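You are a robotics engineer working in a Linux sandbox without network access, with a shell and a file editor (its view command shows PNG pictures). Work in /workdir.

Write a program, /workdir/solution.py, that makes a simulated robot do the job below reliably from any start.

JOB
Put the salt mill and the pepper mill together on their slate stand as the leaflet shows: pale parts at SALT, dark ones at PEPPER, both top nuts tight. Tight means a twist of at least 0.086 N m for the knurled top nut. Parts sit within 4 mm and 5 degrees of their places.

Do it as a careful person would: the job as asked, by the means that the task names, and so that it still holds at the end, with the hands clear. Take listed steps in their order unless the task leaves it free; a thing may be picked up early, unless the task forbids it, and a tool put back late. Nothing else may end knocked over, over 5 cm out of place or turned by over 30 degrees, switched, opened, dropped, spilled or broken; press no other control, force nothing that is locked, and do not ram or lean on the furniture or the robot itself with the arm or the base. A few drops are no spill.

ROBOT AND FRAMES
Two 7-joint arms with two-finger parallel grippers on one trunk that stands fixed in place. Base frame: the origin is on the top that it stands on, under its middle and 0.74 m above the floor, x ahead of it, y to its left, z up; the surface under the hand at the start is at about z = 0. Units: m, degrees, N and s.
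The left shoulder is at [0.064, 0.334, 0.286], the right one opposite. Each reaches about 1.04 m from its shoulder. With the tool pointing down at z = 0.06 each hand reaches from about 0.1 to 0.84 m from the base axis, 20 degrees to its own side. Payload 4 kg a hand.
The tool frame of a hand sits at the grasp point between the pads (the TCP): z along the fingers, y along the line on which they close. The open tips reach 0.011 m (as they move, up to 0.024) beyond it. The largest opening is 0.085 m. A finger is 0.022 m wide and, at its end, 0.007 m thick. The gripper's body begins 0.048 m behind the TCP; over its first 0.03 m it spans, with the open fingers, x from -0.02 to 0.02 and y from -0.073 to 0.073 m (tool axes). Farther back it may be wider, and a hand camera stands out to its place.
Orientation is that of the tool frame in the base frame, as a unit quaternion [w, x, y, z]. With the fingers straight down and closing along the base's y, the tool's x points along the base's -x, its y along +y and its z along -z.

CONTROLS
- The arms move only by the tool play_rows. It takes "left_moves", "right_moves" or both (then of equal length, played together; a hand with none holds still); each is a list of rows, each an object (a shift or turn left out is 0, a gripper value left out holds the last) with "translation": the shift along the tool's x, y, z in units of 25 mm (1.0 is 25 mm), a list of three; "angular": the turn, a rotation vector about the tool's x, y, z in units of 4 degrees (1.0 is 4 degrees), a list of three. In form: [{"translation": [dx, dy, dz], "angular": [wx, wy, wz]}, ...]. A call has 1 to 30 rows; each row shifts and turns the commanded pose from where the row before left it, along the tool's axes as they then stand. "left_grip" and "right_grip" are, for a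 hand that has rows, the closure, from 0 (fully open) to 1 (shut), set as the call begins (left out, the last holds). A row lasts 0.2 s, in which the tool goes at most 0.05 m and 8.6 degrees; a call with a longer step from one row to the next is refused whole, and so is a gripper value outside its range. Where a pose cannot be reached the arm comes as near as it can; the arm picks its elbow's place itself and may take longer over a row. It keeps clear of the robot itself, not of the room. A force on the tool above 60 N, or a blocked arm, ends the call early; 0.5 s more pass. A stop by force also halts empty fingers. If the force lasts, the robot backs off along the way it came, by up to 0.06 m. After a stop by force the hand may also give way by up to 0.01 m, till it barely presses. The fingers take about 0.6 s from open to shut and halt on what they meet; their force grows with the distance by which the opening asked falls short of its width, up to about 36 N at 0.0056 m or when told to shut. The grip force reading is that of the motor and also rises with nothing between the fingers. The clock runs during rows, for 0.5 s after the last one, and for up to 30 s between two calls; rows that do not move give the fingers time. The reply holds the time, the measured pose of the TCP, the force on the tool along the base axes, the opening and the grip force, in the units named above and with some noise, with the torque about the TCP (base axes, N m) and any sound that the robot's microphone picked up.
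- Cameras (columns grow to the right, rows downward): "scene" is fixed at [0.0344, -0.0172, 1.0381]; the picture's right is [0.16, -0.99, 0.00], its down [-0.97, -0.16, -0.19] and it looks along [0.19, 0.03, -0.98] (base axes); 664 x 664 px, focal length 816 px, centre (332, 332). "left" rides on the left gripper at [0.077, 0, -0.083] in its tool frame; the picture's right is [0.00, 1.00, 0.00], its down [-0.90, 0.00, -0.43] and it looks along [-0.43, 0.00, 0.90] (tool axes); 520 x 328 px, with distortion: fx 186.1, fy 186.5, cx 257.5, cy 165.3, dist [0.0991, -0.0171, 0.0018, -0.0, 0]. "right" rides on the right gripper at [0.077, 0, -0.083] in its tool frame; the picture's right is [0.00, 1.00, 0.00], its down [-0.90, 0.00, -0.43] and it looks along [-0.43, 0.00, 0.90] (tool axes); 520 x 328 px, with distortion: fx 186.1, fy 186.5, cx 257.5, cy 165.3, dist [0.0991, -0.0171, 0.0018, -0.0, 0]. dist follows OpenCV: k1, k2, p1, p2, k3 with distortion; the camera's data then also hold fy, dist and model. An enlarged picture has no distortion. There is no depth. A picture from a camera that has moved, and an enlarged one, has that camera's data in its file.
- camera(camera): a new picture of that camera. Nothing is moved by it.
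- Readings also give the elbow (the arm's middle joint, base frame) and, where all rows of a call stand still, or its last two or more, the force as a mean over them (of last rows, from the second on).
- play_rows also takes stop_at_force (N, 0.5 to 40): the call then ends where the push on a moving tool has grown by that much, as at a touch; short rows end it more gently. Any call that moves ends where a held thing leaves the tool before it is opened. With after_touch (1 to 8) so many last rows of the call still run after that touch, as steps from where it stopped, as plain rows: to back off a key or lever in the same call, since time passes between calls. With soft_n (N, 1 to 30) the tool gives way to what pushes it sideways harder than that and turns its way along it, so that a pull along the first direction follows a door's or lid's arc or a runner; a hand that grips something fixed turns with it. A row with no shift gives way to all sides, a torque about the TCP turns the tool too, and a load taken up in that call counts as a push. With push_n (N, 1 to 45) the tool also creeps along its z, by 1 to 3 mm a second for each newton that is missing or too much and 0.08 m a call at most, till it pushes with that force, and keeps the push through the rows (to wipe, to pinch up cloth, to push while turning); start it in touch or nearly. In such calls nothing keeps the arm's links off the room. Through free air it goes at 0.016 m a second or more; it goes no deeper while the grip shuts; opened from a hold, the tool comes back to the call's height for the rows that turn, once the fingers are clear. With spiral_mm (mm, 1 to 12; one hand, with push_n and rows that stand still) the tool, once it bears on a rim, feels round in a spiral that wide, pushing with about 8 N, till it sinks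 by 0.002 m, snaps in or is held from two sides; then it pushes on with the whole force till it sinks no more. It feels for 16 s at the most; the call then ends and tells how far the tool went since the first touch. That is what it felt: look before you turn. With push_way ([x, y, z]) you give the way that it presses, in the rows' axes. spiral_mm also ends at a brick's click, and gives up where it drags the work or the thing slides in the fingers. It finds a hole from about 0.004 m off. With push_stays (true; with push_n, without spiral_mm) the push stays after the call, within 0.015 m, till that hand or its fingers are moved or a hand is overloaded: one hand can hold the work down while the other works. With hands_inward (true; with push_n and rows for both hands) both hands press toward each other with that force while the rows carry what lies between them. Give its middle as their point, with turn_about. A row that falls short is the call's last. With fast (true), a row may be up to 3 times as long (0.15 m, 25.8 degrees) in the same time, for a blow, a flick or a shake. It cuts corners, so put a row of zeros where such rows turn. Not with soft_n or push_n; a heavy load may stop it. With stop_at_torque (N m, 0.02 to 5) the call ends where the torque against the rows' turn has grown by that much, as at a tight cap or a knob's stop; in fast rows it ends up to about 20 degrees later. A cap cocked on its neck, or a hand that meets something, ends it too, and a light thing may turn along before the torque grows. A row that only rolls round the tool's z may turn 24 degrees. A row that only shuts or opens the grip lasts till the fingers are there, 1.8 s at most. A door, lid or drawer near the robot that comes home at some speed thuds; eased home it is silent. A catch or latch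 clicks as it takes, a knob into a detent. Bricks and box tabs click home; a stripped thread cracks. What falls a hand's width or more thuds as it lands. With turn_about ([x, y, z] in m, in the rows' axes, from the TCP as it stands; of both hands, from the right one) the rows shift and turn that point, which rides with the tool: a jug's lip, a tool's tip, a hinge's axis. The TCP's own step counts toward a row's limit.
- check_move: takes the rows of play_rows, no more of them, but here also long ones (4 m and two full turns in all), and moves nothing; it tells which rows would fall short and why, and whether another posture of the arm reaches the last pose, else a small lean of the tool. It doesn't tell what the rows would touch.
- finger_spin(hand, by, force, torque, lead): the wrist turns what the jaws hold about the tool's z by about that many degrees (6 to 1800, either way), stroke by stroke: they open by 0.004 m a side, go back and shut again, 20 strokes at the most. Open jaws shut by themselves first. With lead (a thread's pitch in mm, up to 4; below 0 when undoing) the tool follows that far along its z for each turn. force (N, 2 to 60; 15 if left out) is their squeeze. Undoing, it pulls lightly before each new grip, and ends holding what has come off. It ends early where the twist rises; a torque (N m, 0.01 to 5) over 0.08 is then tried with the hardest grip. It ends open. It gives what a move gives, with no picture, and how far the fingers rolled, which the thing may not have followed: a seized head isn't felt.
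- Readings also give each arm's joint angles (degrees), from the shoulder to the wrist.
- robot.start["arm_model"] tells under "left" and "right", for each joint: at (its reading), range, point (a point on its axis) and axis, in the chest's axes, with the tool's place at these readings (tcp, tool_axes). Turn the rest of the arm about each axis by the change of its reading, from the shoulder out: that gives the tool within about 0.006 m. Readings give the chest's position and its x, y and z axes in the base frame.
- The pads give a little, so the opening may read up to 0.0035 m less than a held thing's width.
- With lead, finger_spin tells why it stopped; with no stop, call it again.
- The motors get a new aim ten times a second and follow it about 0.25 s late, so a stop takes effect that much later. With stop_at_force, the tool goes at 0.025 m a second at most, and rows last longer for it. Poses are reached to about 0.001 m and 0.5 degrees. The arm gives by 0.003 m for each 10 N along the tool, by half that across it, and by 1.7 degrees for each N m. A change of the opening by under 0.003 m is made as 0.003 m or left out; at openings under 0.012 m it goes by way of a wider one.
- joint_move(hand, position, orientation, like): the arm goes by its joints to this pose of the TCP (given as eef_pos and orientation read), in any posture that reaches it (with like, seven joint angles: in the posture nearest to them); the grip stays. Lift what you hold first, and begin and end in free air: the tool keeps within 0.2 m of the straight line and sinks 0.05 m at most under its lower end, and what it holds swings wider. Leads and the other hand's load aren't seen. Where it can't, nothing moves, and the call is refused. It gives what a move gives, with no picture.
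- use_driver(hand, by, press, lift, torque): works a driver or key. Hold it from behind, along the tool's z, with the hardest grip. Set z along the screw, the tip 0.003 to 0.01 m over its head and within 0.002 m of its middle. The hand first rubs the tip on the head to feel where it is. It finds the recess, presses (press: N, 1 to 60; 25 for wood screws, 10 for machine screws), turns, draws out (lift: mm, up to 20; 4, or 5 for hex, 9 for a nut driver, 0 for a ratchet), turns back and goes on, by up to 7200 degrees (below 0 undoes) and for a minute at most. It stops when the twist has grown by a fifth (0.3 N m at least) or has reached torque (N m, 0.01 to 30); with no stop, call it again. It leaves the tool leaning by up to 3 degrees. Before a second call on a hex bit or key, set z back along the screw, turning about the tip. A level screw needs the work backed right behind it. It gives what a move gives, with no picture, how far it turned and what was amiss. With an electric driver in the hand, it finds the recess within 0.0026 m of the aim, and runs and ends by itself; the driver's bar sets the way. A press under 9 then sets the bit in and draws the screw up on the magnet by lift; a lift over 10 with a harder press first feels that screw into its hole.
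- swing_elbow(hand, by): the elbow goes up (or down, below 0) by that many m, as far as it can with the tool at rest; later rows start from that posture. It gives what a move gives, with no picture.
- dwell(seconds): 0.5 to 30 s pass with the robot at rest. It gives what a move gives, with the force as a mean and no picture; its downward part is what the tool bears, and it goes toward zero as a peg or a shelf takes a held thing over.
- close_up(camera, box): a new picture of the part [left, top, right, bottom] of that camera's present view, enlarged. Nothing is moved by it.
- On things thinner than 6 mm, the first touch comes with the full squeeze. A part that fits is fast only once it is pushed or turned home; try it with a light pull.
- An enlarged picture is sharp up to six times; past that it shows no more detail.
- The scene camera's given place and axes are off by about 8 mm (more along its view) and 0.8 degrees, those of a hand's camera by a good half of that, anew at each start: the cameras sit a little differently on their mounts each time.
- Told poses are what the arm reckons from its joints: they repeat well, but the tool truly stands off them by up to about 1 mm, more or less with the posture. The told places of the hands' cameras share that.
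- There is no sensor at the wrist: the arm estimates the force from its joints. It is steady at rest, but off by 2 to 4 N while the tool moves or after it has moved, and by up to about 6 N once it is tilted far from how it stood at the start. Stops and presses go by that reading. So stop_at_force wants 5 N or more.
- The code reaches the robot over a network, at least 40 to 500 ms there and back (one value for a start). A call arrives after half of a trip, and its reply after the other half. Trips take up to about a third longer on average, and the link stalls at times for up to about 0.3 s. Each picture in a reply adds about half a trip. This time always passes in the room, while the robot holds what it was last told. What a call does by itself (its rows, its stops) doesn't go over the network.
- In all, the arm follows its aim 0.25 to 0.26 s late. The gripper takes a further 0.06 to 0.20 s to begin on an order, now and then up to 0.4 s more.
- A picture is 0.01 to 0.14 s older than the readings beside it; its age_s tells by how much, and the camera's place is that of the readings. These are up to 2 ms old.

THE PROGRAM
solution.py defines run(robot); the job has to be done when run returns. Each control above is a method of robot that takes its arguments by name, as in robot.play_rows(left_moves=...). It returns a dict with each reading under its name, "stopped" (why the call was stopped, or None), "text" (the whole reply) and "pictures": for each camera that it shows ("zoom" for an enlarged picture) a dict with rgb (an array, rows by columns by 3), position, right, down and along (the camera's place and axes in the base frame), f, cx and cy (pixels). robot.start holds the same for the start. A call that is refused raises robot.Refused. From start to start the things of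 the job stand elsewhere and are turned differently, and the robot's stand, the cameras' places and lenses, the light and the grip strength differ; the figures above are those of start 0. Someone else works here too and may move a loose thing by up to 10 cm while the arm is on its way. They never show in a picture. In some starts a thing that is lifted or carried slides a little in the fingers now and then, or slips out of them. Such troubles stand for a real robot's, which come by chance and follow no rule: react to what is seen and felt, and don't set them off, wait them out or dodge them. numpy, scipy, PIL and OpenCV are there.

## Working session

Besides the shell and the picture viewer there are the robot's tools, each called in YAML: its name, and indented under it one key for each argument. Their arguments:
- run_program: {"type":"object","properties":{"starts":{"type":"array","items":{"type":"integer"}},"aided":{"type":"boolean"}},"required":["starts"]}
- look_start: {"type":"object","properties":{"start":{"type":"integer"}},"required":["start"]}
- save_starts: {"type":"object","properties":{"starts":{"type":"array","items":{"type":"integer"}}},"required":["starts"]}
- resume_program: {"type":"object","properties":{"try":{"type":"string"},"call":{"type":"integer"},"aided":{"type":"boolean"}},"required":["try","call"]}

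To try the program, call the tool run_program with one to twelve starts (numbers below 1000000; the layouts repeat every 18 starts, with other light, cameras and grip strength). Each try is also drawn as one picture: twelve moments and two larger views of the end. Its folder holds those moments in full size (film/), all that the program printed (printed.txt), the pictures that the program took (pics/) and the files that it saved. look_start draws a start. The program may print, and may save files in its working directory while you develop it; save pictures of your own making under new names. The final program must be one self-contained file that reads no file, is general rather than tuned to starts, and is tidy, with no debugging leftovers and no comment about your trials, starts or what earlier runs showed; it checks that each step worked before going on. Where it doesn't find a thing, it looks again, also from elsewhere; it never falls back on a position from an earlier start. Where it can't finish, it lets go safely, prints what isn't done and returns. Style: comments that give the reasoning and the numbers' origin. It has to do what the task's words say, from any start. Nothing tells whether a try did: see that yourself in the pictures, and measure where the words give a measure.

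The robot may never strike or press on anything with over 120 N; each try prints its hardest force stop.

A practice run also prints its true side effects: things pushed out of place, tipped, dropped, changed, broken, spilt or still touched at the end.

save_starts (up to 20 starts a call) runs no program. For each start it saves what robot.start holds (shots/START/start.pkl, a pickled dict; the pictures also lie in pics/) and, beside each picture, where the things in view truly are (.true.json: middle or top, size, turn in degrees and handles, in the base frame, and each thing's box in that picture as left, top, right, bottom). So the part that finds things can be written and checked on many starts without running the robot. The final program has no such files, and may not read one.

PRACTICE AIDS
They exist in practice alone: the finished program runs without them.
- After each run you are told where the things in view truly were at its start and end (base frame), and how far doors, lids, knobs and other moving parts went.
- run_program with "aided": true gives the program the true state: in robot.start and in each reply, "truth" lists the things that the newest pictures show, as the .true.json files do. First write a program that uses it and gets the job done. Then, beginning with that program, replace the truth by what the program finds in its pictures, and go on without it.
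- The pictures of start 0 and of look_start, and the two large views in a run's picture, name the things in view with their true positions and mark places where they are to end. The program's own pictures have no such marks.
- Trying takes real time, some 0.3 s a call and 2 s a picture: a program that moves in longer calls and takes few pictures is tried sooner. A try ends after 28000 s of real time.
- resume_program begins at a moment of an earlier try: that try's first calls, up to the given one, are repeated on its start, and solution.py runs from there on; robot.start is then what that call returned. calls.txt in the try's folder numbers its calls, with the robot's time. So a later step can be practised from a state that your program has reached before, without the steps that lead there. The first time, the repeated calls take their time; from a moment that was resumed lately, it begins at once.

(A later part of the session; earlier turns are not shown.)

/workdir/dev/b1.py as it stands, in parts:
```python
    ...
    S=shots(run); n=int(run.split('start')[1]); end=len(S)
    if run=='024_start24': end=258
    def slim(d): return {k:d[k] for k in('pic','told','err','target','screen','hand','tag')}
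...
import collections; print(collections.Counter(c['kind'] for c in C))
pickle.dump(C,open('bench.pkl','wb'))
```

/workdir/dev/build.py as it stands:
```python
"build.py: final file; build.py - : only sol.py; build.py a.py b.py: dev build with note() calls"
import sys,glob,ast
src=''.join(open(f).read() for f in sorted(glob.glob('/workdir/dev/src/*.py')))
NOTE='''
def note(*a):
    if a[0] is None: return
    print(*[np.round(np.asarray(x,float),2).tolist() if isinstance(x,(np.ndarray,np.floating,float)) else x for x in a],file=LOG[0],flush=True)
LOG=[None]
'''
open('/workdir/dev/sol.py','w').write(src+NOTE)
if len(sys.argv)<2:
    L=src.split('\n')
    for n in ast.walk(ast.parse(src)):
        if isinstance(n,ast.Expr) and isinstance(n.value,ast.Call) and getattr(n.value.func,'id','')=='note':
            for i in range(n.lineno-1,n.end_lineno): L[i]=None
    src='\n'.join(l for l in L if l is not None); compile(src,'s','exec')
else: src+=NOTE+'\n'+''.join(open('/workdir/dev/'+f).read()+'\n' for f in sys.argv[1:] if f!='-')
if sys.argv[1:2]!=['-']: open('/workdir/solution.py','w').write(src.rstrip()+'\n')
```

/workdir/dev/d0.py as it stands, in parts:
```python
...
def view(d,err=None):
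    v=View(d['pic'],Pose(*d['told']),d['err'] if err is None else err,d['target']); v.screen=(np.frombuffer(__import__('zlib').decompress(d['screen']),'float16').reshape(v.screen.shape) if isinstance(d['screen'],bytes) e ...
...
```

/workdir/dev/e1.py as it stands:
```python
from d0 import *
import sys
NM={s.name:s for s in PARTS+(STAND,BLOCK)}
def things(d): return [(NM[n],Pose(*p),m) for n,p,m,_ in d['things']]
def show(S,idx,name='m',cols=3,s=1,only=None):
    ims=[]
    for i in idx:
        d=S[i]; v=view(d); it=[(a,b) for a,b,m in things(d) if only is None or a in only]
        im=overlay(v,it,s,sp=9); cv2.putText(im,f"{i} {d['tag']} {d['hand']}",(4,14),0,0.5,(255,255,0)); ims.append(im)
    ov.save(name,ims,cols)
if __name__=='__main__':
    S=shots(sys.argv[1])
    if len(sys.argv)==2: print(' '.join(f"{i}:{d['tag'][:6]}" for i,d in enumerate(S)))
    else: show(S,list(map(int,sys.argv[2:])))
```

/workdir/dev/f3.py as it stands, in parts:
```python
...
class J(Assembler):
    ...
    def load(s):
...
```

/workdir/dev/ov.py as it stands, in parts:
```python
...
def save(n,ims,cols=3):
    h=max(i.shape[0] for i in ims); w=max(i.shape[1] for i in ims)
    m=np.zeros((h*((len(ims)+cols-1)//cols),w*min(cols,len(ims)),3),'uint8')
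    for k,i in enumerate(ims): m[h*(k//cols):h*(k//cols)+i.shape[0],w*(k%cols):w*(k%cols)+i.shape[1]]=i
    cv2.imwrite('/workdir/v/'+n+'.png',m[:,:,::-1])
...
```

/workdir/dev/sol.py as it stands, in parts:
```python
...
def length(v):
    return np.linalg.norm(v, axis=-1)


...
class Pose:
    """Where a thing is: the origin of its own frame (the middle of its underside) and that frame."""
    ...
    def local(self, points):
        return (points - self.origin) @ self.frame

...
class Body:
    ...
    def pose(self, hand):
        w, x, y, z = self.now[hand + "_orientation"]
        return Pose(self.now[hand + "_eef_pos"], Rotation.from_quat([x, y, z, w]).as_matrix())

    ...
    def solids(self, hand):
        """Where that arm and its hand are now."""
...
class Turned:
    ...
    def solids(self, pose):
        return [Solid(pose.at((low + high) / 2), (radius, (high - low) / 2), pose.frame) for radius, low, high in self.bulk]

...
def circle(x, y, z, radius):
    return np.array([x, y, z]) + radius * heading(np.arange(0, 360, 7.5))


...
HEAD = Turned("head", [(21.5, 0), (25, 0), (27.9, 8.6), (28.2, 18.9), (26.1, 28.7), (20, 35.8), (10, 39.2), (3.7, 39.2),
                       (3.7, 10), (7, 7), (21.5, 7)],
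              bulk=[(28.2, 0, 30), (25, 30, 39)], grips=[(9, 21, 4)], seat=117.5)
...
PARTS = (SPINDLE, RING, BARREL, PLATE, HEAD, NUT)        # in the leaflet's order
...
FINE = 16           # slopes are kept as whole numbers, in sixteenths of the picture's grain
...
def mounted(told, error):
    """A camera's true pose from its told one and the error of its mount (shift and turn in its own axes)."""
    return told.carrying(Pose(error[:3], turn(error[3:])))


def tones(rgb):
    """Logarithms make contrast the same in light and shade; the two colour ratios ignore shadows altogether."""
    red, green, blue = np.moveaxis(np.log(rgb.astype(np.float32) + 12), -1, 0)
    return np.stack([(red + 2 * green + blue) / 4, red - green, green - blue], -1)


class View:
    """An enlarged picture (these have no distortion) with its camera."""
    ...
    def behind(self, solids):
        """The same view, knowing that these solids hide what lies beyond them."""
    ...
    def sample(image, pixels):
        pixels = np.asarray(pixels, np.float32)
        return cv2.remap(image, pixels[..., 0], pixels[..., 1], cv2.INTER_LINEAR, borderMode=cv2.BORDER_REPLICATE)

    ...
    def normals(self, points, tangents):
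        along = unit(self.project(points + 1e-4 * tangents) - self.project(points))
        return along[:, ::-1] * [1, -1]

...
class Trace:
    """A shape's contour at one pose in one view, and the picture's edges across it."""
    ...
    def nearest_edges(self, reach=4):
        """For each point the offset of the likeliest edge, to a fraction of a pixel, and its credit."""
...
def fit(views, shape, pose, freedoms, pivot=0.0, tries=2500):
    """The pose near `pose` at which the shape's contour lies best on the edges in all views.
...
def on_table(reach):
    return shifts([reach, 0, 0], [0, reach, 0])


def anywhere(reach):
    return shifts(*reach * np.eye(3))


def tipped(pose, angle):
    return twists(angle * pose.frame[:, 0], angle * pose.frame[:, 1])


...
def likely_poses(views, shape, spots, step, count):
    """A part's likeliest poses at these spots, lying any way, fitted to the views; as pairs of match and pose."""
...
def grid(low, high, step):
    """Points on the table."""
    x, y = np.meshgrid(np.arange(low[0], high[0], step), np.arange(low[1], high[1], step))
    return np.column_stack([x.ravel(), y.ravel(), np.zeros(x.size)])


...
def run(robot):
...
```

```bash
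cd /workdir/dev; cat > b2.py <<'EOF'
from e1 import *
import sol,pickle,sys,time,collections
cv2.setNumThreads(1)
C=pickle.load(open('bench.pkl','rb'))
rng=np.random.default_rng(0)
def noisy(d,amt):
    if not amt: return d
    rgb=d['pic']['rgb'].astype('float32')*0.7
    n=cv2.GaussianBlur(rng.normal(0,1,rgb.shape[:2]).astype('float32'),(0,0),0.5)[...,None]*1.2+cv2.GaussianBlur(rng.normal(0,1,rgb.shape).astype('float32'),(0,0),0.8)*1.0
    return {**d,'pic':{**d['pic'],'rgb':np.clip(rgb+amt*n,0,255).astype('uint8')}}
def scr(views,others): 
    sol_=[s for n,p,*_ in others if NM[n] in PARTS for s in NM[n].solids(Pose(*p))]
    return [v.behind(sol_) for v in views]
def evaluate(amt=0,kinds=('pos','held','over','neg'),sel=None):
    R=collections.defaultdict(list)
    for c in C:
        if c['kind'] not in kinds or (sel and not sel(c)): continue
        V=[view(noisy(d,amt)) for d in c['shots']]
        if c['kind']=='over':
            for t in c['things']:
                sh=NM[t[0]]
                if sh in PARTS:
                    p,m,_=fit(scr(V,[o for o in c['things'] if o is not t]),sh,Pose(*t[1]),on_table(0.004)); R['over',t[0]].append((m,c['run'],0,length(p.origin-t[1][0])))
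            continue
        sh=NM[c['shape']]; pose=Pose(*c['pose']); V=scr(V,c['others'])
        if c['kind']=='held': p,m,_=fit(V,sh,pose,anywhere(0.003)+tipped(pose,3),sh.height/2)
        else: p,m,_=fit(V,sh,pose,anywhere(0.004)+tipped(pose,4),sh.height/2)
        if c['kind']=='neg':
            mid=c['shots'][0]['target']; spots=grid(mid[:2]-.018,mid[:2]+.018,.003)
            m=max([m]+[x for x,_ in likely_poses(V,sh,spots,0.003,1)])
        R[c['kind'],c['shape']].append((m,c['run'],c['i'],length(p.origin-pose.origin)))
    return R
def report(R):
    for kind in('over','pos','held','neg'):
        o=[]
        for sh in PARTS:
            r=R.get((kind,sh.name))
            if r:
                m=np.sort([x[0] for x in r])
                o.append(f"{sh.name[-6:]} "+(f"{m[0]:.2f},{m[1]:.2f},{m[2]:.2f}|{np.median(m):.2f} e{np.percentile([x[3] for x in r],90)*1e3:.1f}" if kind!='neg' else ','.join(f'{x:.2f}' for x in m[::-1][:4])))
        if o: print(f'{kind:5}',' ; '.join(o),flush=True)
if __name__=='__main__':
    t=time.time(); report(evaluate(float(sys.argv[1]))); print(time.time()-t)
EOF
python3 build.py -; (python3 b2.py 0 > /tmp/a0.txt &  python3 b2.py 4 > /tmp/a4.txt; wait); cat /tmp/a0.txt /tmp/a4.txt
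```

```text
over  pindle 0.48,0.57,0.61|0.74 e0.0 ; g ring 0.55,0.59,0.63|0.81 e0.0 ; barrel 0.58,0.59,0.61|0.77 e0.0 ;  plate 0.59,0.67,0.67|0.75 e0.0 ; head 0.07,0.29,0.50|0.73 e0.1 ; op nut 0.50,0.59,0.60|0.68 e0.1
pos   pindle 0.59,0.60,0.63|0.74 e0.4 ; g ring 0.67,0.72,0.78|0.89 e0.2 ; barrel 0.59,0.65,0.67|0.76 e0.3 ;  plate 0.63,0.68,0.75|0.86 e0.1 ; head 0.25,0.60,0.61|0.80 e0.4 ; op nut 0.65,0.81,0.82|0.84 e0.3
held  pindle 0.30,0.43,0.50|0.74 e3.2 ; g ring 0.79,0.79,0.79|0.91 e1.1 ; barrel 0.65,0.67,0.67|0.75 e1.9 ;  plate 0.48,0.76,0.79|0.92 e1.1 ; head 0.70,0.73,0.74|0.84 e1.6 ; op nut 0.63,0.64,0.68|0.85 e1.9
neg   pindle 0.77,0.39,0.34,0.30 ; barrel 0.52,0.40,0.36,0.34 ; head 0.54,0.50,0.47,0.45
345.22929859161377
over  pindle 0.42,0.43,0.46|0.59 e0.1 ; g ring 0.27,0.33,0.37|0.64 e0.2 ; barrel 0.32,0.32,0.32|0.53 e0.3 ;  plate 0.58,0.64,0.64|0.73 e0.1 ; head 0.09,0.09,0.16|0.53 e1.0 ; op nut 0.35,0.37,0.37|0.49 e1.0
pos   pindle 0.39,0.41,0.44|0.58 e0.5 ; g ring 0.39,0.47,0.56|0.75 e0.2 ; barrel 0.24,0.27,0.36|0.51 e0.5 ;  plate 0.35,0.49,0.49|0.69 e0.1 ; head 0.06,0.10,0.42|0.62 e0.5 ; op nut 0.34,0.45,0.57|0.67 e0.4
held  pindle 0.19,0.26,0.32|0.48 e3.2 ; g ring 0.54,0.57,0.58|0.69 e1.0 ; barrel 0.40,0.41,0.41|0.61 e1.9 ;  plate 0.27,0.56,0.57|0.74 e1.1 ; head 0.41,0.45,0.46|0.62 e1.7 ; op nut 0.30,0.31,0.35|0.62 e1.8
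neg   pindle 0.51,0.31,0.29,0.26 ; barrel 0.37,0.31,0.31,0.29 ; head 0.66,0.46,0.44,0.44
362.45535373687744
```

```bash
cd /workdir/dev; cat > b3.py <<'EOF'
from b2 import *
FLOOR=np.array([0.0052,0.0022,0.0031])
def variant(maxsig,power,nb):
    def init(self,picture,told,error,target):
        self.told, self.camera = told, mounted(told, error)
        self.distance = max(self.camera.local(target)[2], 0.05)
        self.focal, self.centre = picture["f"], np.array([picture["cx"], picture["cy"]]) - 0.5
        self.size = np.array(picture["rgb"].shape[1::-1])
        self.screen = np.full(self.size[::-1], np.inf, np.float32)
        self.rgb = picture["rgb"]; T=tones(self.rgb); s=0.9
        for _ in range(2):
            smooth = cv2.GaussianBlur(T, (0, 0), s)
            slopes = [cv2.Sobel(smooth, cv2.CV_32F, *way) / 8 for way in ((1, 0), (0, 1))]
            grain = np.median(np.hypot(*slopes), (0, 1))
            s=float(np.clip(0.9*(grain[2]/FLOOR[2])**power,0.9,maxsig))
        grain=np.maximum(grain,0.002)
        self.gain=float(np.clip(grain[2]/FLOOR[2]*1.0,1,1.6)) if nb else 1
        self.slopes = [np.rint(FINE * slope / grain).astype(np.int16) for slope in slopes]
        self.maps = {}
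    def across(self, pixels, normals, reach):
        line = pixels[:, None] + np.arange(-reach, reach + 1)[:, None] * normals[:, None]
        right, down = (self.sample(slope, line) / FINE for slope in self.slopes)
        x, y = normals.T[:, :, None, None]
        a,b=right * x + down * y, right * y - down * x
        if nb:
            gaps=length(np.diff(pixels,axis=0)); ok=((gaps<2*np.median(gaps))&(np.sum(normals[1:]*normals[:-1],1)>0.7))[:,None,None].astype('float32')
            def avg(z):
                t=z.copy(); n=np.ones((len(z),1,1),'float32')
                t[1:]+=ok*z[:-1]; t[:-1]+=ok*z[1:]; n[1:]+=ok; n[:-1]+=ok
                return t/n*np.minimum(np.sqrt(n),self.gain if nb==1 else nb)
            a,b=avg(a),avg(b)
        return np.sqrt(np.maximum(np.square(a).sum(2) - 3 * np.square(b).sum(2), 0))
    sol.View.__init__=init; sol.View.across=across
if __name__=='__main__':
    amt=float(sys.argv[1]); sel=lambda c:c['run'] in('024_start24','023_start19','023_start11','022_start4','024_start26','023_start13','024_start21') 
    for v in eval(sys.argv[2]):
        variant(*v); t=time.time(); R=evaluate(amt,sel=sel,kinds=eval(sys.argv[3]) if len(sys.argv)>3 else('pos','held','over','neg')); print(v,amt); report(R)
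    if not amt: print([(k,r[1:3],round(r[0],2)) for k,rr in R.items() for r in rr if (r[0]<0.5)!=(k[0]=='neg')])
EOF
V="[(0.9,0,0),(1.8,0.55,0),(0.9,0,1),(1.4,0.3,1)]"
(python3 b3.py 0 "$V" > /tmp/a0.txt &  python3 b3.py 4 "$V" > /tmp/a4.txt; wait); cat /tmp/a0.txt /tmp/a4.txt
```

```text
Still running in the background as job /tmp/bash_jobs.1000/1e6df328b596 (pid 29886).
```

```bash
cat /tmp/a0.txt /tmp/a4.txt
```

```text
(0.9, 0, 0) 0.0
over  pindle 0.61,0.66,0.67|0.74 e0.0 ; g ring 0.63,0.64,0.70|0.81 e0.0 ; barrel 0.58,0.59,0.61|0.79 e0.0 ;  plate 0.59,0.67,0.67|0.73 e0.0 ; head 0.07,0.29,0.55|0.64 e0.8 ; op nut 0.61,0.62,0.62|0.68 e0.1
pos   pindle 0.60,0.63,0.71|0.74 e0.3 ; g ring 0.67,0.72,0.80|0.89 e0.1 ; barrel 0.65,0.67,0.67|0.77 e0.4 ;  plate 0.63,0.81,0.82|0.86 e0.1 ; head 0.25,0.61,0.73|0.80 e0.4 ; op nut 0.82,0.83,0.83|0.85 e0.3
held  pindle 0.30,0.43,0.58|0.69 e4.0 ; g ring 0.79,0.79,0.79|0.89 e1.2 ; barrel 0.67,0.67,0.68|0.73 e1.6 ;  plate 0.76,0.79,0.89|0.93 e0.8 ; head 0.74,0.75,0.81|0.85 e1.2 ; op nut 0.63,0.68,0.69|0.84 e1.9
neg   pindle 0.77,0.39,0.34,0.30 ; barrel 0.32,0.28 ; head 0.50,0.47,0.45,0.45
(1.8, 0.55, 0) 0.0
over  pindle 0.61,0.66,0.67|0.73 e0.1 ; g ring 0.63,0.64,0.69|0.78 e0.1 ; barrel 0.59,0.59,0.63|0.78 e0.1 ;  plate 0.58,0.63,0.65|0.71 e0.0 ; head 0.07,0.45,0.54|0.64 e0.9 ; op nut 0.60,0.61,0.62|0.65 e0.4
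pos   pindle 0.63,0.67,0.69|0.73 e0.3 ; g ring 0.72,0.76,0.78|0.88 e0.2 ; barrel 0.66,0.67,0.68|0.78 e0.4 ;  plate 0.72,0.81,0.82|0.86 e0.1 ; head 0.44,0.61,0.73|0.79 e0.7 ; op nut 0.82,0.82,0.83|0.85 e0.3
held  pindle 0.31,0.49,0.60|0.69 e4.0 ; g ring 0.80,0.82,0.85|0.90 e1.2 ; barrel 0.70,0.70,0.70|0.75 e1.8 ;  plate 0.80,0.86,0.88|0.92 e0.8 ; head 0.76,0.77,0.81|0.85 e1.2 ; op nut 0.55,0.72,0.73|0.85 e2.1
neg   pindle 0.73,0.46,0.34,0.30 ; barrel 0.32,0.28 ; head 0.47,0.45,0.45,0.44
(0.9, 0, 1) 0.0
over  pindle 0.69,0.71,0.72|0.79 e0.1 ; g ring 0.66,0.72,0.73|0.82 e0.1 ; barrel 0.63,0.65,0.68|0.80 e0.1 ;  plate 0.60,0.67,0.68|0.73 e0.0 ; head 0.07,0.49,0.56|0.64 e1.0 ; op nut 0.62,0.63,0.65|0.68 e0.3
pos   pindle 0.67,0.73,0.73|0.79 e0.3 ; g ring 0.73,0.80,0.81|0.91 e0.1 ; barrel 0.69,0.69,0.71|0.80 e0.4 ;  plate 0.81,0.83,0.84|0.88 e0.2 ; head 0.42,0.62,0.75|0.82 e0.5 ; op nut 0.84,0.86,0.87|0.90 e0.2
held  pindle 0.41,0.62,0.67|0.78 e4.0 ; g ring 0.88,0.89,0.89|0.93 e1.1 ; barrel 0.72,0.73,0.73|0.78 e2.2 ;  plate 0.89,0.93,0.93|0.96 e0.8 ; head 0.83,0.84,0.85|0.87 e1.1 ; op nut 0.83,0.85,0.87|0.91 e1.9
neg   pindle 0.80,0.63,0.36,0.31 ; barrel 0.30,0.27 ; head 0.51,0.49,0.48,0.48
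(1.4, 0.3, 1) 0.0
over  pindle 0.68,0.71,0.71|0.78 e0.1 ; g ring 0.66,0.71,0.72|0.82 e0.1 ; barrel 0.62,0.64,0.68|0.80 e0.1 ;  plate 0.59,0.66,0.67|0.73 e0.0 ; head 0.07,0.51,0.56|0.64 e1.0 ; op nut 0.62,0.62,0.64|0.66 e0.3
pos   pindle 0.67,0.73,0.75|0.78 e0.3 ; g ring 0.73,0.79,0.84|0.91 e0.2 ; barrel 0.69,0.69,0.72|0.80 e0.4 ;  plate 0.83,0.84,0.84|0.88 e0.2 ; head 0.53,0.62,0.75|0.82 e0.6 ; op nut 0.84,0.85,0.86|0.88 e0.3
held  pindle 0.39,0.65,0.69|0.79 e3.9 ; g ring 0.89,0.90,0.90|0.93 e1.1 ; barrel 0.72,0.73,0.75|0.79 e2.5 ;  plate 0.91,0.93,0.93|0.96 e0.8 ; head 0.83,0.84,0.85|0.87 e1.2 ; op nut 0.82,0.84,0.87|0.91 e1.9
neg   pindle 0.76,0.64,0.36,0.31 ; barrel 0.30,0.27 ; head 0.51,0.49,0.48,0.48
[(('held', 'spindle'), ('024_start26', 116), np.float64(0.39)), (('over', 'head'), ('024_start24', 0), np.float64(0.07)), (('neg', 'head'), ('024_start24', 205), np.float64(0.51)), (('neg', 'spindle'), ('024_start26', 43), np.float64(0.76)), (('neg', 'spindle'), ('024_start26', 49), np.float64(0.64))]
(0.9, 0, 0) 4.0
over  pindle 0.41,0.51,0.51|0.60 e0.1 ; g ring 0.44,0.45,0.46|0.64 e0.1 ; barrel 0.33,0.42,0.42|0.62 e0.3 ;  plate 0.58,0.65,0.66|0.71 e0.0 ; head 0.06,0.08,0.16|0.30 e1.3 ; op nut 0.38,0.38,0.38|0.46 e0.7
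pos   pindle 0.40,0.43,0.55|0.59 e0.4 ; g ring 0.37,0.54,0.64|0.77 e0.2 ; barrel 0.29,0.37,0.44|0.53 e0.5 ;  plate 0.35,0.49,0.54|0.69 e0.1 ; head 0.04,0.53,0.54|0.64 e0.6 ; op nut 0.37,0.57,0.64|0.68 e0.3
held  pindle 0.18,0.27,0.31|0.48 e3.9 ; g ring 0.51,0.57,0.58|0.70 e1.0 ; barrel 0.49,0.49,0.49|0.64 e1.9 ;  plate 0.57,0.57,0.67|0.70 e1.0 ; head 0.49,0.54,0.58|0.67 e1.2 ; op nut 0.31,0.37,0.49|0.54 e1.5
neg   pindle 0.51,0.32,0.29,0.27 ; barrel 0.30,0.27 ; head 0.67,0.46,0.44,0.44
(1.8, 0.55, 0) 4.0
over  pindle 0.47,0.53,0.56|0.60 e0.1 ; g ring 0.49,0.54,0.56|0.65 e0.2 ; barrel 0.44,0.46,0.48|0.67 e0.3 ;  plate 0.57,0.60,0.63|0.68 e0.2 ; head 0.17,0.22,0.27|0.40 e1.6 ; op nut 0.45,0.47,0.48|0.50 e1.2
pos   pindle 0.42,0.52,0.57|0.61 e0.5 ; g ring 0.59,0.63,0.75|0.80 e0.2 ; barrel 0.42,0.48,0.54|0.61 e0.5 ;  plate 0.51,0.59,0.59|0.74 e0.2 ; head 0.21,0.56,0.57|0.62 e0.8 ; op nut 0.67,0.70,0.76|0.78 e0.3
held  pindle 0.34,0.39,0.46|0.55 e3.0 ; g ring 0.64,0.69,0.71|0.76 e1.0 ; barrel 0.58,0.58,0.59|0.66 e2.0 ;  plate 0.66,0.73,0.73|0.78 e0.9 ; head 0.60,0.62,0.64|0.69 e1.6 ; op nut 0.47,0.47,0.51|0.69 e1.6
neg   pindle 0.54,0.39,0.32,0.29 ; barrel 0.30,0.28 ; head 0.71,0.46,0.45,0.43
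(0.9, 0, 1) 4.0
over  pindle 0.58,0.64,0.64|0.71 e0.1 ; g ring 0.62,0.63,0.68|0.74 e0.1 ; barrel 0.50,0.58,0.59|0.75 e0.2 ;  plate 0.60,0.67,0.69|0.73 e0.1 ; head 0.08,0.29,0.44|0.53 e1.5 ; op nut 0.53,0.54,0.54|0.59 e0.5
pos   pindle 0.57,0.58,0.68|0.72 e0.5 ; g ring 0.62,0.68,0.79|0.85 e0.1 ; barrel 0.47,0.51,0.60|0.67 e0.4 ;  plate 0.58,0.69,0.69|0.80 e0.2 ; head 0.13,0.60,0.68|0.73 e0.6 ; op nut 0.69,0.76,0.78|0.82 e0.2
held  pindle 0.34,0.35,0.53|0.64 e3.3 ; g ring 0.73,0.74,0.74|0.83 e1.1 ; barrel 0.63,0.65,0.65|0.68 e1.7 ;  plate 0.72,0.76,0.78|0.81 e0.9 ; head 0.68,0.68,0.70|0.78 e1.1 ; op nut 0.54,0.65,0.72|0.76 e1.8
neg   pindle 0.58,0.49,0.34,0.30 ; barrel 0.30,0.28 ; head 0.73,0.46,0.45,0.43
(1.4, 0.3, 1) 4.0
over  pindle 0.60,0.63,0.64|0.71 e0.1 ; g ring 0.60,0.62,0.67|0.74 e0.2 ; barrel 0.54,0.57,0.60|0.74 e0.1 ;  plate 0.60,0.64,0.64|0.70 e0.1 ; head 0.06,0.38,0.45|0.54 e2.1 ; op nut 0.45,0.49,0.54|0.57 e0.7
pos   pindle 0.57,0.63,0.67|0.71 e0.4 ; g ring 0.70,0.73,0.78|0.86 e0.2 ; barrel 0.54,0.57,0.65|0.70 e0.5 ;  plate 0.65,0.71,0.74|0.81 e0.1 ; head 0.32,0.60,0.68|0.73 e0.8 ; op nut 0.76,0.80,0.80|0.85 e0.2
held  pindle 0.36,0.48,0.60|0.70 e4.2 ; g ring 0.77,0.79,0.82|0.86 e1.0 ; barrel 0.69,0.69,0.69|0.73 e2.3 ;  plate 0.81,0.82,0.82|0.85 e0.9 ; head 0.70,0.72,0.78|0.80 e1.4 ; op nut 0.56,0.71,0.73|0.82 e1.8
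neg   pindle 0.66,0.57,0.35,0.30 ; barrel 0.31,0.29 ; head 0.73,0.47,0.45,0.45
```

```bash
cd /workdir/dev; python3 - <<'EOF'
import pickle
C=pickle.load(open('bench.pkl','rb'))
keep=('024_start24','023_start19','023_start11','022_start4','024_start26','023_start13','024_start21')
pickle.dump([c for c in C if c['run'] in keep],open('bench_s.pkl','wb'))
EOF
sed -i "s/C=pickle.load(open('bench.pkl','rb'))/import os; C=pickle.load(open(os.environ.get('B','bench_s.pkl'),'rb'))/" b2.py
python3 - <<'EOF'
import re
s=open('/workdir/dev/b2.py').read()
s=s.replace("else: p,m,_=fit(V,sh,pose,anywhere(0.004)+tipped(pose,4),sh.height/2)","else: p,m,_=fit(V,sh,pose,anywhere(0.004)+tipped(pose,4),sh.height/2); m*=min(1,_/0.5)")
s=s.replace("append((m,c['run'],0,","append((m,c['run'],t[1][0].round(3).tolist(),")
open('/workdir/dev/b2.py','w').write(s)
s=open('/workdir/dev/b3.py').read()
a=s.index("            gaps="); b=s.index("        return np.sqrt(np.maximum(np.square(a)")
s=s[:a]+'''            gaps=length(np.diff(pixels,axis=0,prepend=pixels[:1])); run=np.cumsum(gaps>2*np.median(gaps)); i=np.arange(len(run))
            W=((run[:,None]==run)&(np.abs(i[:,None]-i)<=nb)&(normals@normals.T>0.7)).astype('float32'); n=W.sum(1,keepdims=True)
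            W*=np.minimum(np.sqrt(n),self.gain)/n
            a,b=(np.tensordot(W,z.astype('float32'),1) for z in(a,b))
'''+s[b:]
s=s.replace("def variant(maxsig,power,nb):","def variant(maxsig,power,nb,g=1.0):").replace("np.clip(grain[2]/FLOOR[2]*1.0,1,1.6)","np.clip(grain[2]/FLOOR[2]*g,1,0.9*(2*nb+1)**.5)")
open('/workdir/dev/b3.py','w').write(s)
EOF
V="[(0.9,0,2),(1.4,0.3,2),(1.8,0.5,2,1.3),(1.4,0.3,3,1.3)]"
(python3 b3.py 0 "$V" > /tmp/a0.txt &  python3 b3.py 4 "$V" "('pos','held','over')" > /tmp/a4.txt; wait); cat /tmp/a0.txt /tmp/a4.txt
```

```text
Still running in the background as job /tmp/bash_jobs.1000/3d7ef52656f4 (pid 29945).
```

```bash
cat /tmp/a0.txt /tmp/a4.txt
```

```text
(0.9, 0, 2) 0.0
over  pindle 0.70,0.71,0.73|0.79 e0.1 ; g ring 0.66,0.73,0.74|0.83 e0.1 ; barrel 0.63,0.67,0.70|0.81 e0.1 ;  plate 0.60,0.67,0.68|0.73 e0.0 ; head 0.08,0.54,0.55|0.64 e1.0 ; op nut 0.62,0.62,0.64|0.68 e0.4
pos   pindle 0.68,0.74,0.75|0.79 e0.3 ; g ring 0.75,0.81,0.85|0.92 e0.1 ; barrel 0.69,0.70,0.74|0.80 e0.4 ;  plate 0.83,0.84,0.86|0.89 e0.2 ; head 0.47,0.63,0.76|0.82 e0.6 ; op nut 0.83,0.86,0.89|0.90 e0.2
held  pindle 0.39,0.68,0.68|0.83 e4.0 ; g ring 0.90,0.90,0.91|0.94 e1.1 ; barrel 0.72,0.74,0.74|0.78 e2.2 ;  plate 0.93,0.94,0.95|0.96 e0.8 ; head 0.82,0.83,0.84|0.90 e0.9 ; op nut 0.77,0.78,0.87|0.91 e1.8
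neg   pindle 0.80,0.62,0.37,0.33 ; barrel 0.30,0.26 ; head 0.52,0.49,0.49,0.46
(1.4, 0.3, 2) 0.0
over  pindle 0.69,0.71,0.72|0.79 e0.1 ; g ring 0.66,0.72,0.73|0.83 e0.1 ; barrel 0.62,0.65,0.70|0.80 e0.1 ;  plate 0.59,0.66,0.66|0.73 e0.1 ; head 0.08,0.51,0.55|0.64 e1.1 ; op nut 0.61,0.62,0.64|0.66 e0.4
pos   pindle 0.68,0.74,0.75|0.78 e0.3 ; g ring 0.75,0.80,0.85|0.92 e0.2 ; barrel 0.69,0.70,0.71|0.79 e0.4 ;  plate 0.83,0.84,0.86|0.89 e0.2 ; head 0.56,0.63,0.76|0.82 e0.7 ; op nut 0.83,0.85,0.88|0.90 e0.3
held  pindle 0.39,0.70,0.71|0.82 e4.0 ; g ring 0.90,0.90,0.90|0.93 e1.1 ; barrel 0.72,0.75,0.76|0.80 e2.6 ;  plate 0.93,0.94,0.95|0.96 e0.8 ; head 0.84,0.84,0.86|0.89 e1.1 ; op nut 0.76,0.82,0.85|0.89 e1.8
neg   pindle 0.76,0.60,0.36,0.35 ; barrel 0.30,0.26 ; head 0.52,0.49,0.49,0.46
(1.8, 0.5, 2, 1.3) 0.0
over  pindle 0.67,0.72,0.72|0.78 e0.1 ; g ring 0.66,0.71,0.73|0.81 e0.1 ; barrel 0.62,0.65,0.69|0.81 e0.1 ;  plate 0.59,0.64,0.66|0.72 e0.0 ; head 0.08,0.51,0.55|0.65 e1.0 ; op nut 0.61,0.61,0.62|0.65 e0.6
pos   pindle 0.69,0.74,0.75|0.78 e0.3 ; g ring 0.75,0.79,0.85|0.92 e0.2 ; barrel 0.70,0.70,0.71|0.80 e0.5 ;  plate 0.83,0.84,0.86|0.89 e0.2 ; head 0.57,0.63,0.76|0.82 e0.7 ; op nut 0.83,0.84,0.87|0.90 e0.3
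held  pindle 0.40,0.70,0.72|0.82 e4.2 ; g ring 0.89,0.90,0.91|0.93 e1.1 ; barrel 0.73,0.75,0.76|0.80 e2.6 ;  plate 0.91,0.95,0.95|0.97 e0.8 ; head 0.82,0.85,0.86|0.89 e1.2 ; op nut 0.69,0.77,0.86|0.89 e3.3
neg   pindle 0.75,0.61,0.36,0.34 ; barrel 0.31,0.26 ; head 0.49,0.49,0.49,0.46
(1.4, 0.3, 3, 1.3) 0.0
over  pindle 0.70,0.72,0.74|0.79 e0.1 ; g ring 0.66,0.74,0.74|0.83 e0.1 ; barrel 0.63,0.66,0.70|0.81 e0.1 ;  plate 0.59,0.65,0.66|0.73 e0.1 ; head 0.09,0.52,0.55|0.65 e1.1 ; op nut 0.62,0.62,0.63|0.66 e0.4
pos   pindle 0.69,0.75,0.76|0.79 e0.3 ; g ring 0.77,0.80,0.86|0.92 e0.2 ; barrel 0.70,0.71,0.72|0.80 e0.5 ;  plate 0.84,0.84,0.87|0.89 e0.2 ; head 0.59,0.63,0.76|0.82 e0.7 ; op nut 0.82,0.85,0.87|0.89 e0.3
held  pindle 0.48,0.74,0.74|0.84 e4.2 ; g ring 0.91,0.91,0.92|0.94 e1.1 ; barrel 0.75,0.75,0.76|0.79 e2.3 ;  plate 0.93,0.96,0.96|0.97 e0.8 ; head 0.84,0.85,0.87|0.91 e1.6 ; op nut 0.84,0.89,0.91|0.95 e3.3
neg   pindle 0.76,0.58,0.38,0.37 ; barrel 0.30,0.26 ; head 0.50,0.46,0.46,0.46
[(('held', 'spindle'), ('024_start26', 116), np.float64(0.48)), (('over', 'head'), ('024_start24', [0.413, -0.47, 0.031]), np.float64(0.09)), (('neg', 'spindle'), ('024_start26', 43), np.float64(0.76)), (('neg', 'spindle'), ('024_start26', 49), np.float64(0.58))]
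(0.9, 0, 2) 4.0
over  pindle 0.63,0.66,0.67|0.75 e0.1 ; g ring 0.64,0.69,0.71|0.79 e0.1 ; barrel 0.57,0.61,0.64|0.77 e0.1 ;  plate 0.60,0.68,0.68|0.73 e0.0 ; head 0.07,0.36,0.47|0.57 e0.9 ; op nut 0.56,0.56,0.57|0.60 e1.0
pos   pindle 0.61,0.64,0.72|0.75 e0.5 ; g ring 0.71,0.71,0.80|0.88 e0.1 ; barrel 0.53,0.56,0.65|0.72 e0.5 ;  plate 0.68,0.77,0.78|0.83 e0.1 ; head 0.23,0.60,0.72|0.76 e0.6 ; op nut 0.76,0.81,0.81|0.86 e0.3
held  pindle 0.38,0.46,0.58|0.70 e3.9 ; g ring 0.78,0.81,0.82|0.87 e1.0 ; barrel 0.67,0.67,0.69|0.73 e2.4 ;  plate 0.79,0.80,0.80|0.85 e0.8 ; head 0.74,0.74,0.74|0.83 e1.6 ; op nut 0.59,0.65,0.70|0.76 e1.8
(1.4, 0.3, 2) 4.0
over  pindle 0.63,0.63,0.66|0.73 e0.1 ; g ring 0.64,0.69,0.69|0.78 e0.1 ; barrel 0.56,0.61,0.64|0.76 e0.2 ;  plate 0.59,0.63,0.65|0.71 e0.1 ; head 0.11,0.43,0.46|0.59 e2.2 ; op nut 0.52,0.52,0.55|0.58 e0.8
pos   pindle 0.57,0.67,0.67|0.73 e0.5 ; g ring 0.72,0.79,0.80|0.89 e0.2 ; barrel 0.59,0.62,0.66|0.73 e0.5 ;  plate 0.77,0.78,0.80|0.86 e0.2 ; head 0.35,0.62,0.69|0.74 e0.9 ; op nut 0.78,0.82,0.83|0.85 e0.3
held  pindle 0.40,0.56,0.63|0.74 e4.2 ; g ring 0.82,0.82,0.86|0.89 e1.0 ; barrel 0.70,0.70,0.70|0.75 e2.3 ;  plate 0.85,0.86,0.86|0.89 e0.9 ; head 0.75,0.76,0.78|0.82 e1.5 ; op nut 0.68,0.70,0.73|0.79 e2.1
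(1.8, 0.5, 2, 1.3) 4.0
over  pindle 0.61,0.63,0.64|0.70 e0.1 ; g ring 0.61,0.64,0.66|0.74 e0.3 ; barrel 0.54,0.59,0.64|0.75 e0.1 ;  plate 0.58,0.61,0.63|0.69 e0.2 ; head 0.07,0.44,0.47|0.60 e1.5 ; op nut 0.48,0.49,0.50|0.56 e1.4
pos   pindle 0.54,0.68,0.69|0.72 e0.5 ; g ring 0.73,0.78,0.80|0.88 e0.2 ; barrel 0.59,0.60,0.65|0.72 e0.6 ;  plate 0.76,0.80,0.81|0.85 e0.2 ; head 0.43,0.61,0.67|0.74 e1.1 ; op nut 0.78,0.79,0.80|0.82 e0.4
held  pindle 0.36,0.61,0.62|0.72 e4.1 ; g ring 0.82,0.82,0.82|0.89 e1.0 ; barrel 0.68,0.70,0.71|0.76 e2.4 ;  plate 0.84,0.87,0.87|0.90 e0.8 ; head 0.72,0.76,0.79|0.82 e1.6 ; op nut 0.58,0.69,0.72|0.85 e2.3
(1.4, 0.3, 3, 1.3) 4.0
over  pindle 0.65,0.66,0.67|0.74 e0.1 ; g ring 0.65,0.70,0.71|0.78 e0.1 ; barrel 0.59,0.61,0.65|0.77 e0.1 ;  plate 0.59,0.63,0.65|0.71 e0.1 ; head 0.11,0.45,0.51|0.57 e2.4 ; op nut 0.50,0.52,0.53|0.55 e1.2
pos   pindle 0.61,0.69,0.71|0.74 e0.5 ; g ring 0.75,0.79,0.83|0.90 e0.2 ; barrel 0.63,0.63,0.67|0.74 e0.5 ;  plate 0.79,0.81,0.81|0.88 e0.2 ; head 0.44,0.60,0.70|0.77 e1.0 ; op nut 0.79,0.80,0.84|0.86 e0.4
held  pindle 0.45,0.60,0.66|0.76 e4.1 ; g ring 0.84,0.85,0.86|0.91 e1.1 ; barrel 0.71,0.72,0.72|0.75 e2.3 ;  plate 0.86,0.89,0.89|0.93 e0.7 ; head 0.72,0.76,0.81|0.84 e1.6 ; op nut 0.77,0.81,0.81|0.91 e3.7
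```

```bash
cd /workdir/dev; sed -n 23,28p ../runs/024_start24/notes.txt | cut -c1-150; cat > t1.py <<'EOF'
from b3 import *
variant(1.4,0.3,2,1.3)
ims=[]
cs=sorted([c for c in C if c['kind']=='pos' and c['shape']=='head'],key=lambda c:fit(scr([view(d) for d in c['shots']],c['others']),HEAD,Pose(*c['pose']),anywhere(.004))[1])[:2]
cs+=[c for c in C if c['kind']=='neg' and c['run']=='024_start24' and c['i']==205]
for c in cs:
    V=scr([view(d) for d in c['shots']],c['others']); pose=Pose(*c['pose'])
    if c['kind']=='neg':
        mid=c['shots'][0]['target']; pose=likely_poses(V,HEAD,grid(mid[:2]-.018,mid[:2]+.018,.003),0.003,1)[0][1]
    p,m,s=fit(V,HEAD,pose,anywhere(0.004)+tipped(pose,4),HEAD.height/2); print(c['run'],c['i'],m,s,p.origin)
    for v in V:
        t=Trace(v,HEAD,p); o,cr=t.nearest_edges(3); im=np.ascontiguousarray((255*(v.rgb/255.)**0.6).astype('uint8'))
        for px,n,oo,k in zip(t.pixels,t.normals,o,cr):
            cv2.circle(im,tuple(int(round(x)) for x in px),2,(255,0,0) if k<0.3 else (255,255,0) if abs(oo)>1.5 else (0,255,0),-1)
        ims.append(im)
ov.save('m',ims,3)
EOF
python3 t1.py
```

```text
likely head [449.1, -406.92, 28.18] 87.18 0.53
inspect head [-0.31, -3.25, -4.66] 0.1 [(66, 0.39), (71, 0.27), (100, 0.16), (5, 0.12), (26, 0.11)]
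likely head [442.21, -474.29, 28.08] 108.64 0.49
inspect head [-3.08, 0.42, -2.13] 0.33 [(97, 0.62), (96, 0.51), (105, 0.3), (134, 0.27), (78, 0.18)]
camera left 8 8 [-7.15, 3.53, 7.02] [-0.12, 0.05, -0.04] [248.09, 10.38, 0.14]
camera right 8 8 [-2.79, -0.56, 9.51] [0.32, 0.63, 0.41] [248.53, 9.83, 0.39]
024_start24 123 0.5641682377814674 1.0 [ 0.4   0.27 -0.  ]
024_start24 29 0.6286935627817477 0.9768518518518519 [ 0.41 -0.47  0.03]
024_start24 205 0.4056473872009477 0.7857142857142857 [ 0.21 -0.06  0.04]Traceback (most recent call last):
  File "/workdir/dev/t1.py", line 12, in <module>
    t=Trace(v,HEAD,p); o,cr=t.nearest_edges(3); im=np.ascontiguousarray((255*(v.rgb/255.)**0.6).astype('uint8'))
                            ~~~~~~~~~~~~~~~^^^
  File "/workdir/dev/sol.py", line 751, in nearest_edges
    credit, strength = self.ridges(reach)
                       ~~~~~~~~~~~^^^^^^^
  File "/workdir/dev/sol.py", line 745, in ridges
    strength = self.view.across(self.pixels, self.normals, reach + 1)
  File "/workdir/dev/b3.py", line 22, in across
    right, down = (self.sample(slope, line) / FINE for slope in self.slopes)
    ^^^^^^^^^^^
  File "/workdir/dev/b3.py", line 22, in <genexpr>
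    right, down = (self.sample(slope, line) / FINE for slope in self.slopes)
                   ~~~~~~~~~~~^^^^^^^^^^^^^
  File "/workdir/dev/sol.py", line 702, in sample
    return cv2.remap(image, pixels[..., 0], pixels[..., 1], cv2.INTER_LINEAR, borderMode=cv2.BORDER_REPLICATE)
           ~~~~~~~~~^^^^^^^^^^^^^^^^^^^^^^^^^^^^^^^^^^^^^^^^^^^^^^^^^^^^^^^^^^^^^^^^^^^^^^^^^^^^^^^^^^^^^^^^^^
cv2.error: OpenCV(4.12.0) /io/opencv/modules/imgproc/src/imgwarp.cpp:1703: error: (-215:Assertion failed) !_map1.empty() in function 'remap'
```

View /workdir/v/m.png

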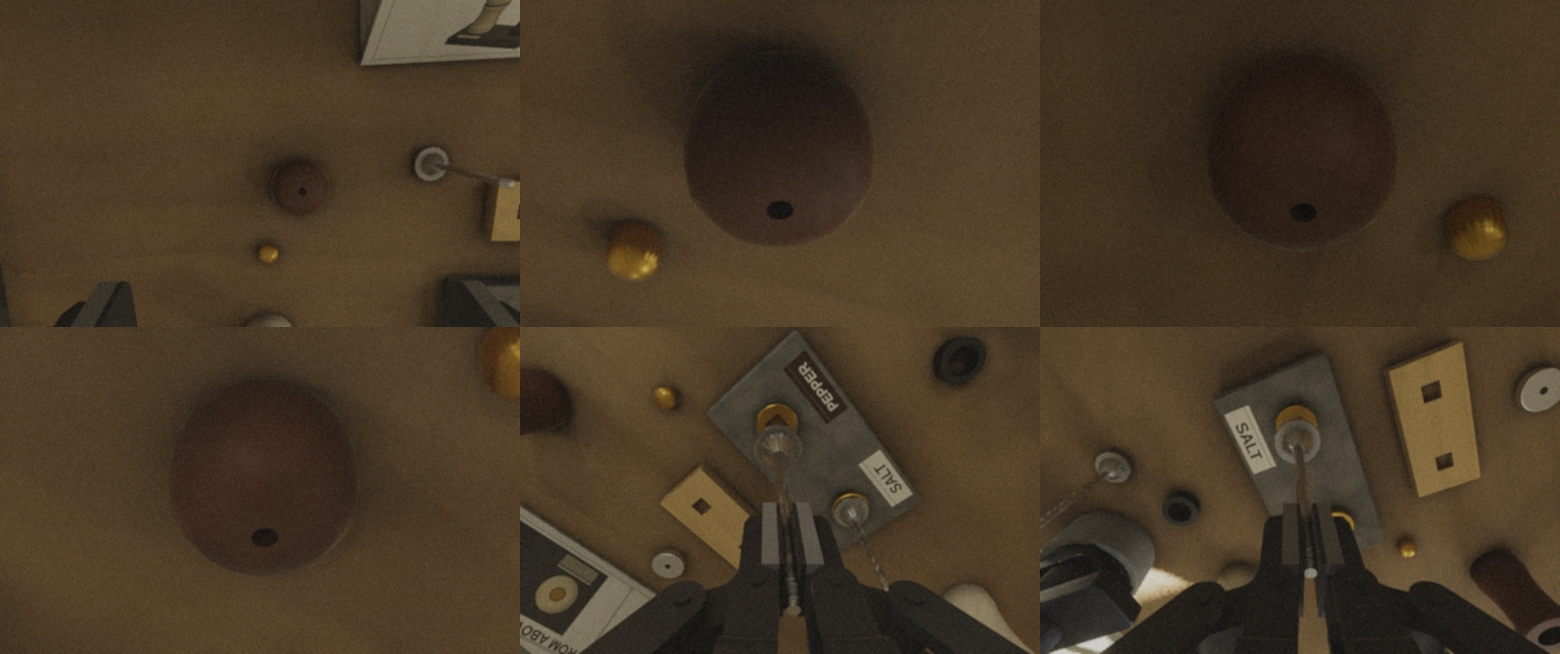

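```bash
cd /workdir/dev; sed -i 's/t=Trace(v,HEAD,p); o,cr=t.nearest_edges(3);/t=Trace(v,HEAD,p); o,cr=t.nearest_edges(3) if len(t.pixels) else ([],[]);/' t1.py; python3 t1.py
```

```text
024_start24 123 0.5641682377814674 1.0 [ 0.4   0.27 -0.  ]
024_start24 29 0.6286935627817477 0.9768518518518519 [ 0.41 -0.47  0.03]
024_start24 205 0.4056473872009477 0.7857142857142857 [ 0.21 -0.06  0.04]
```

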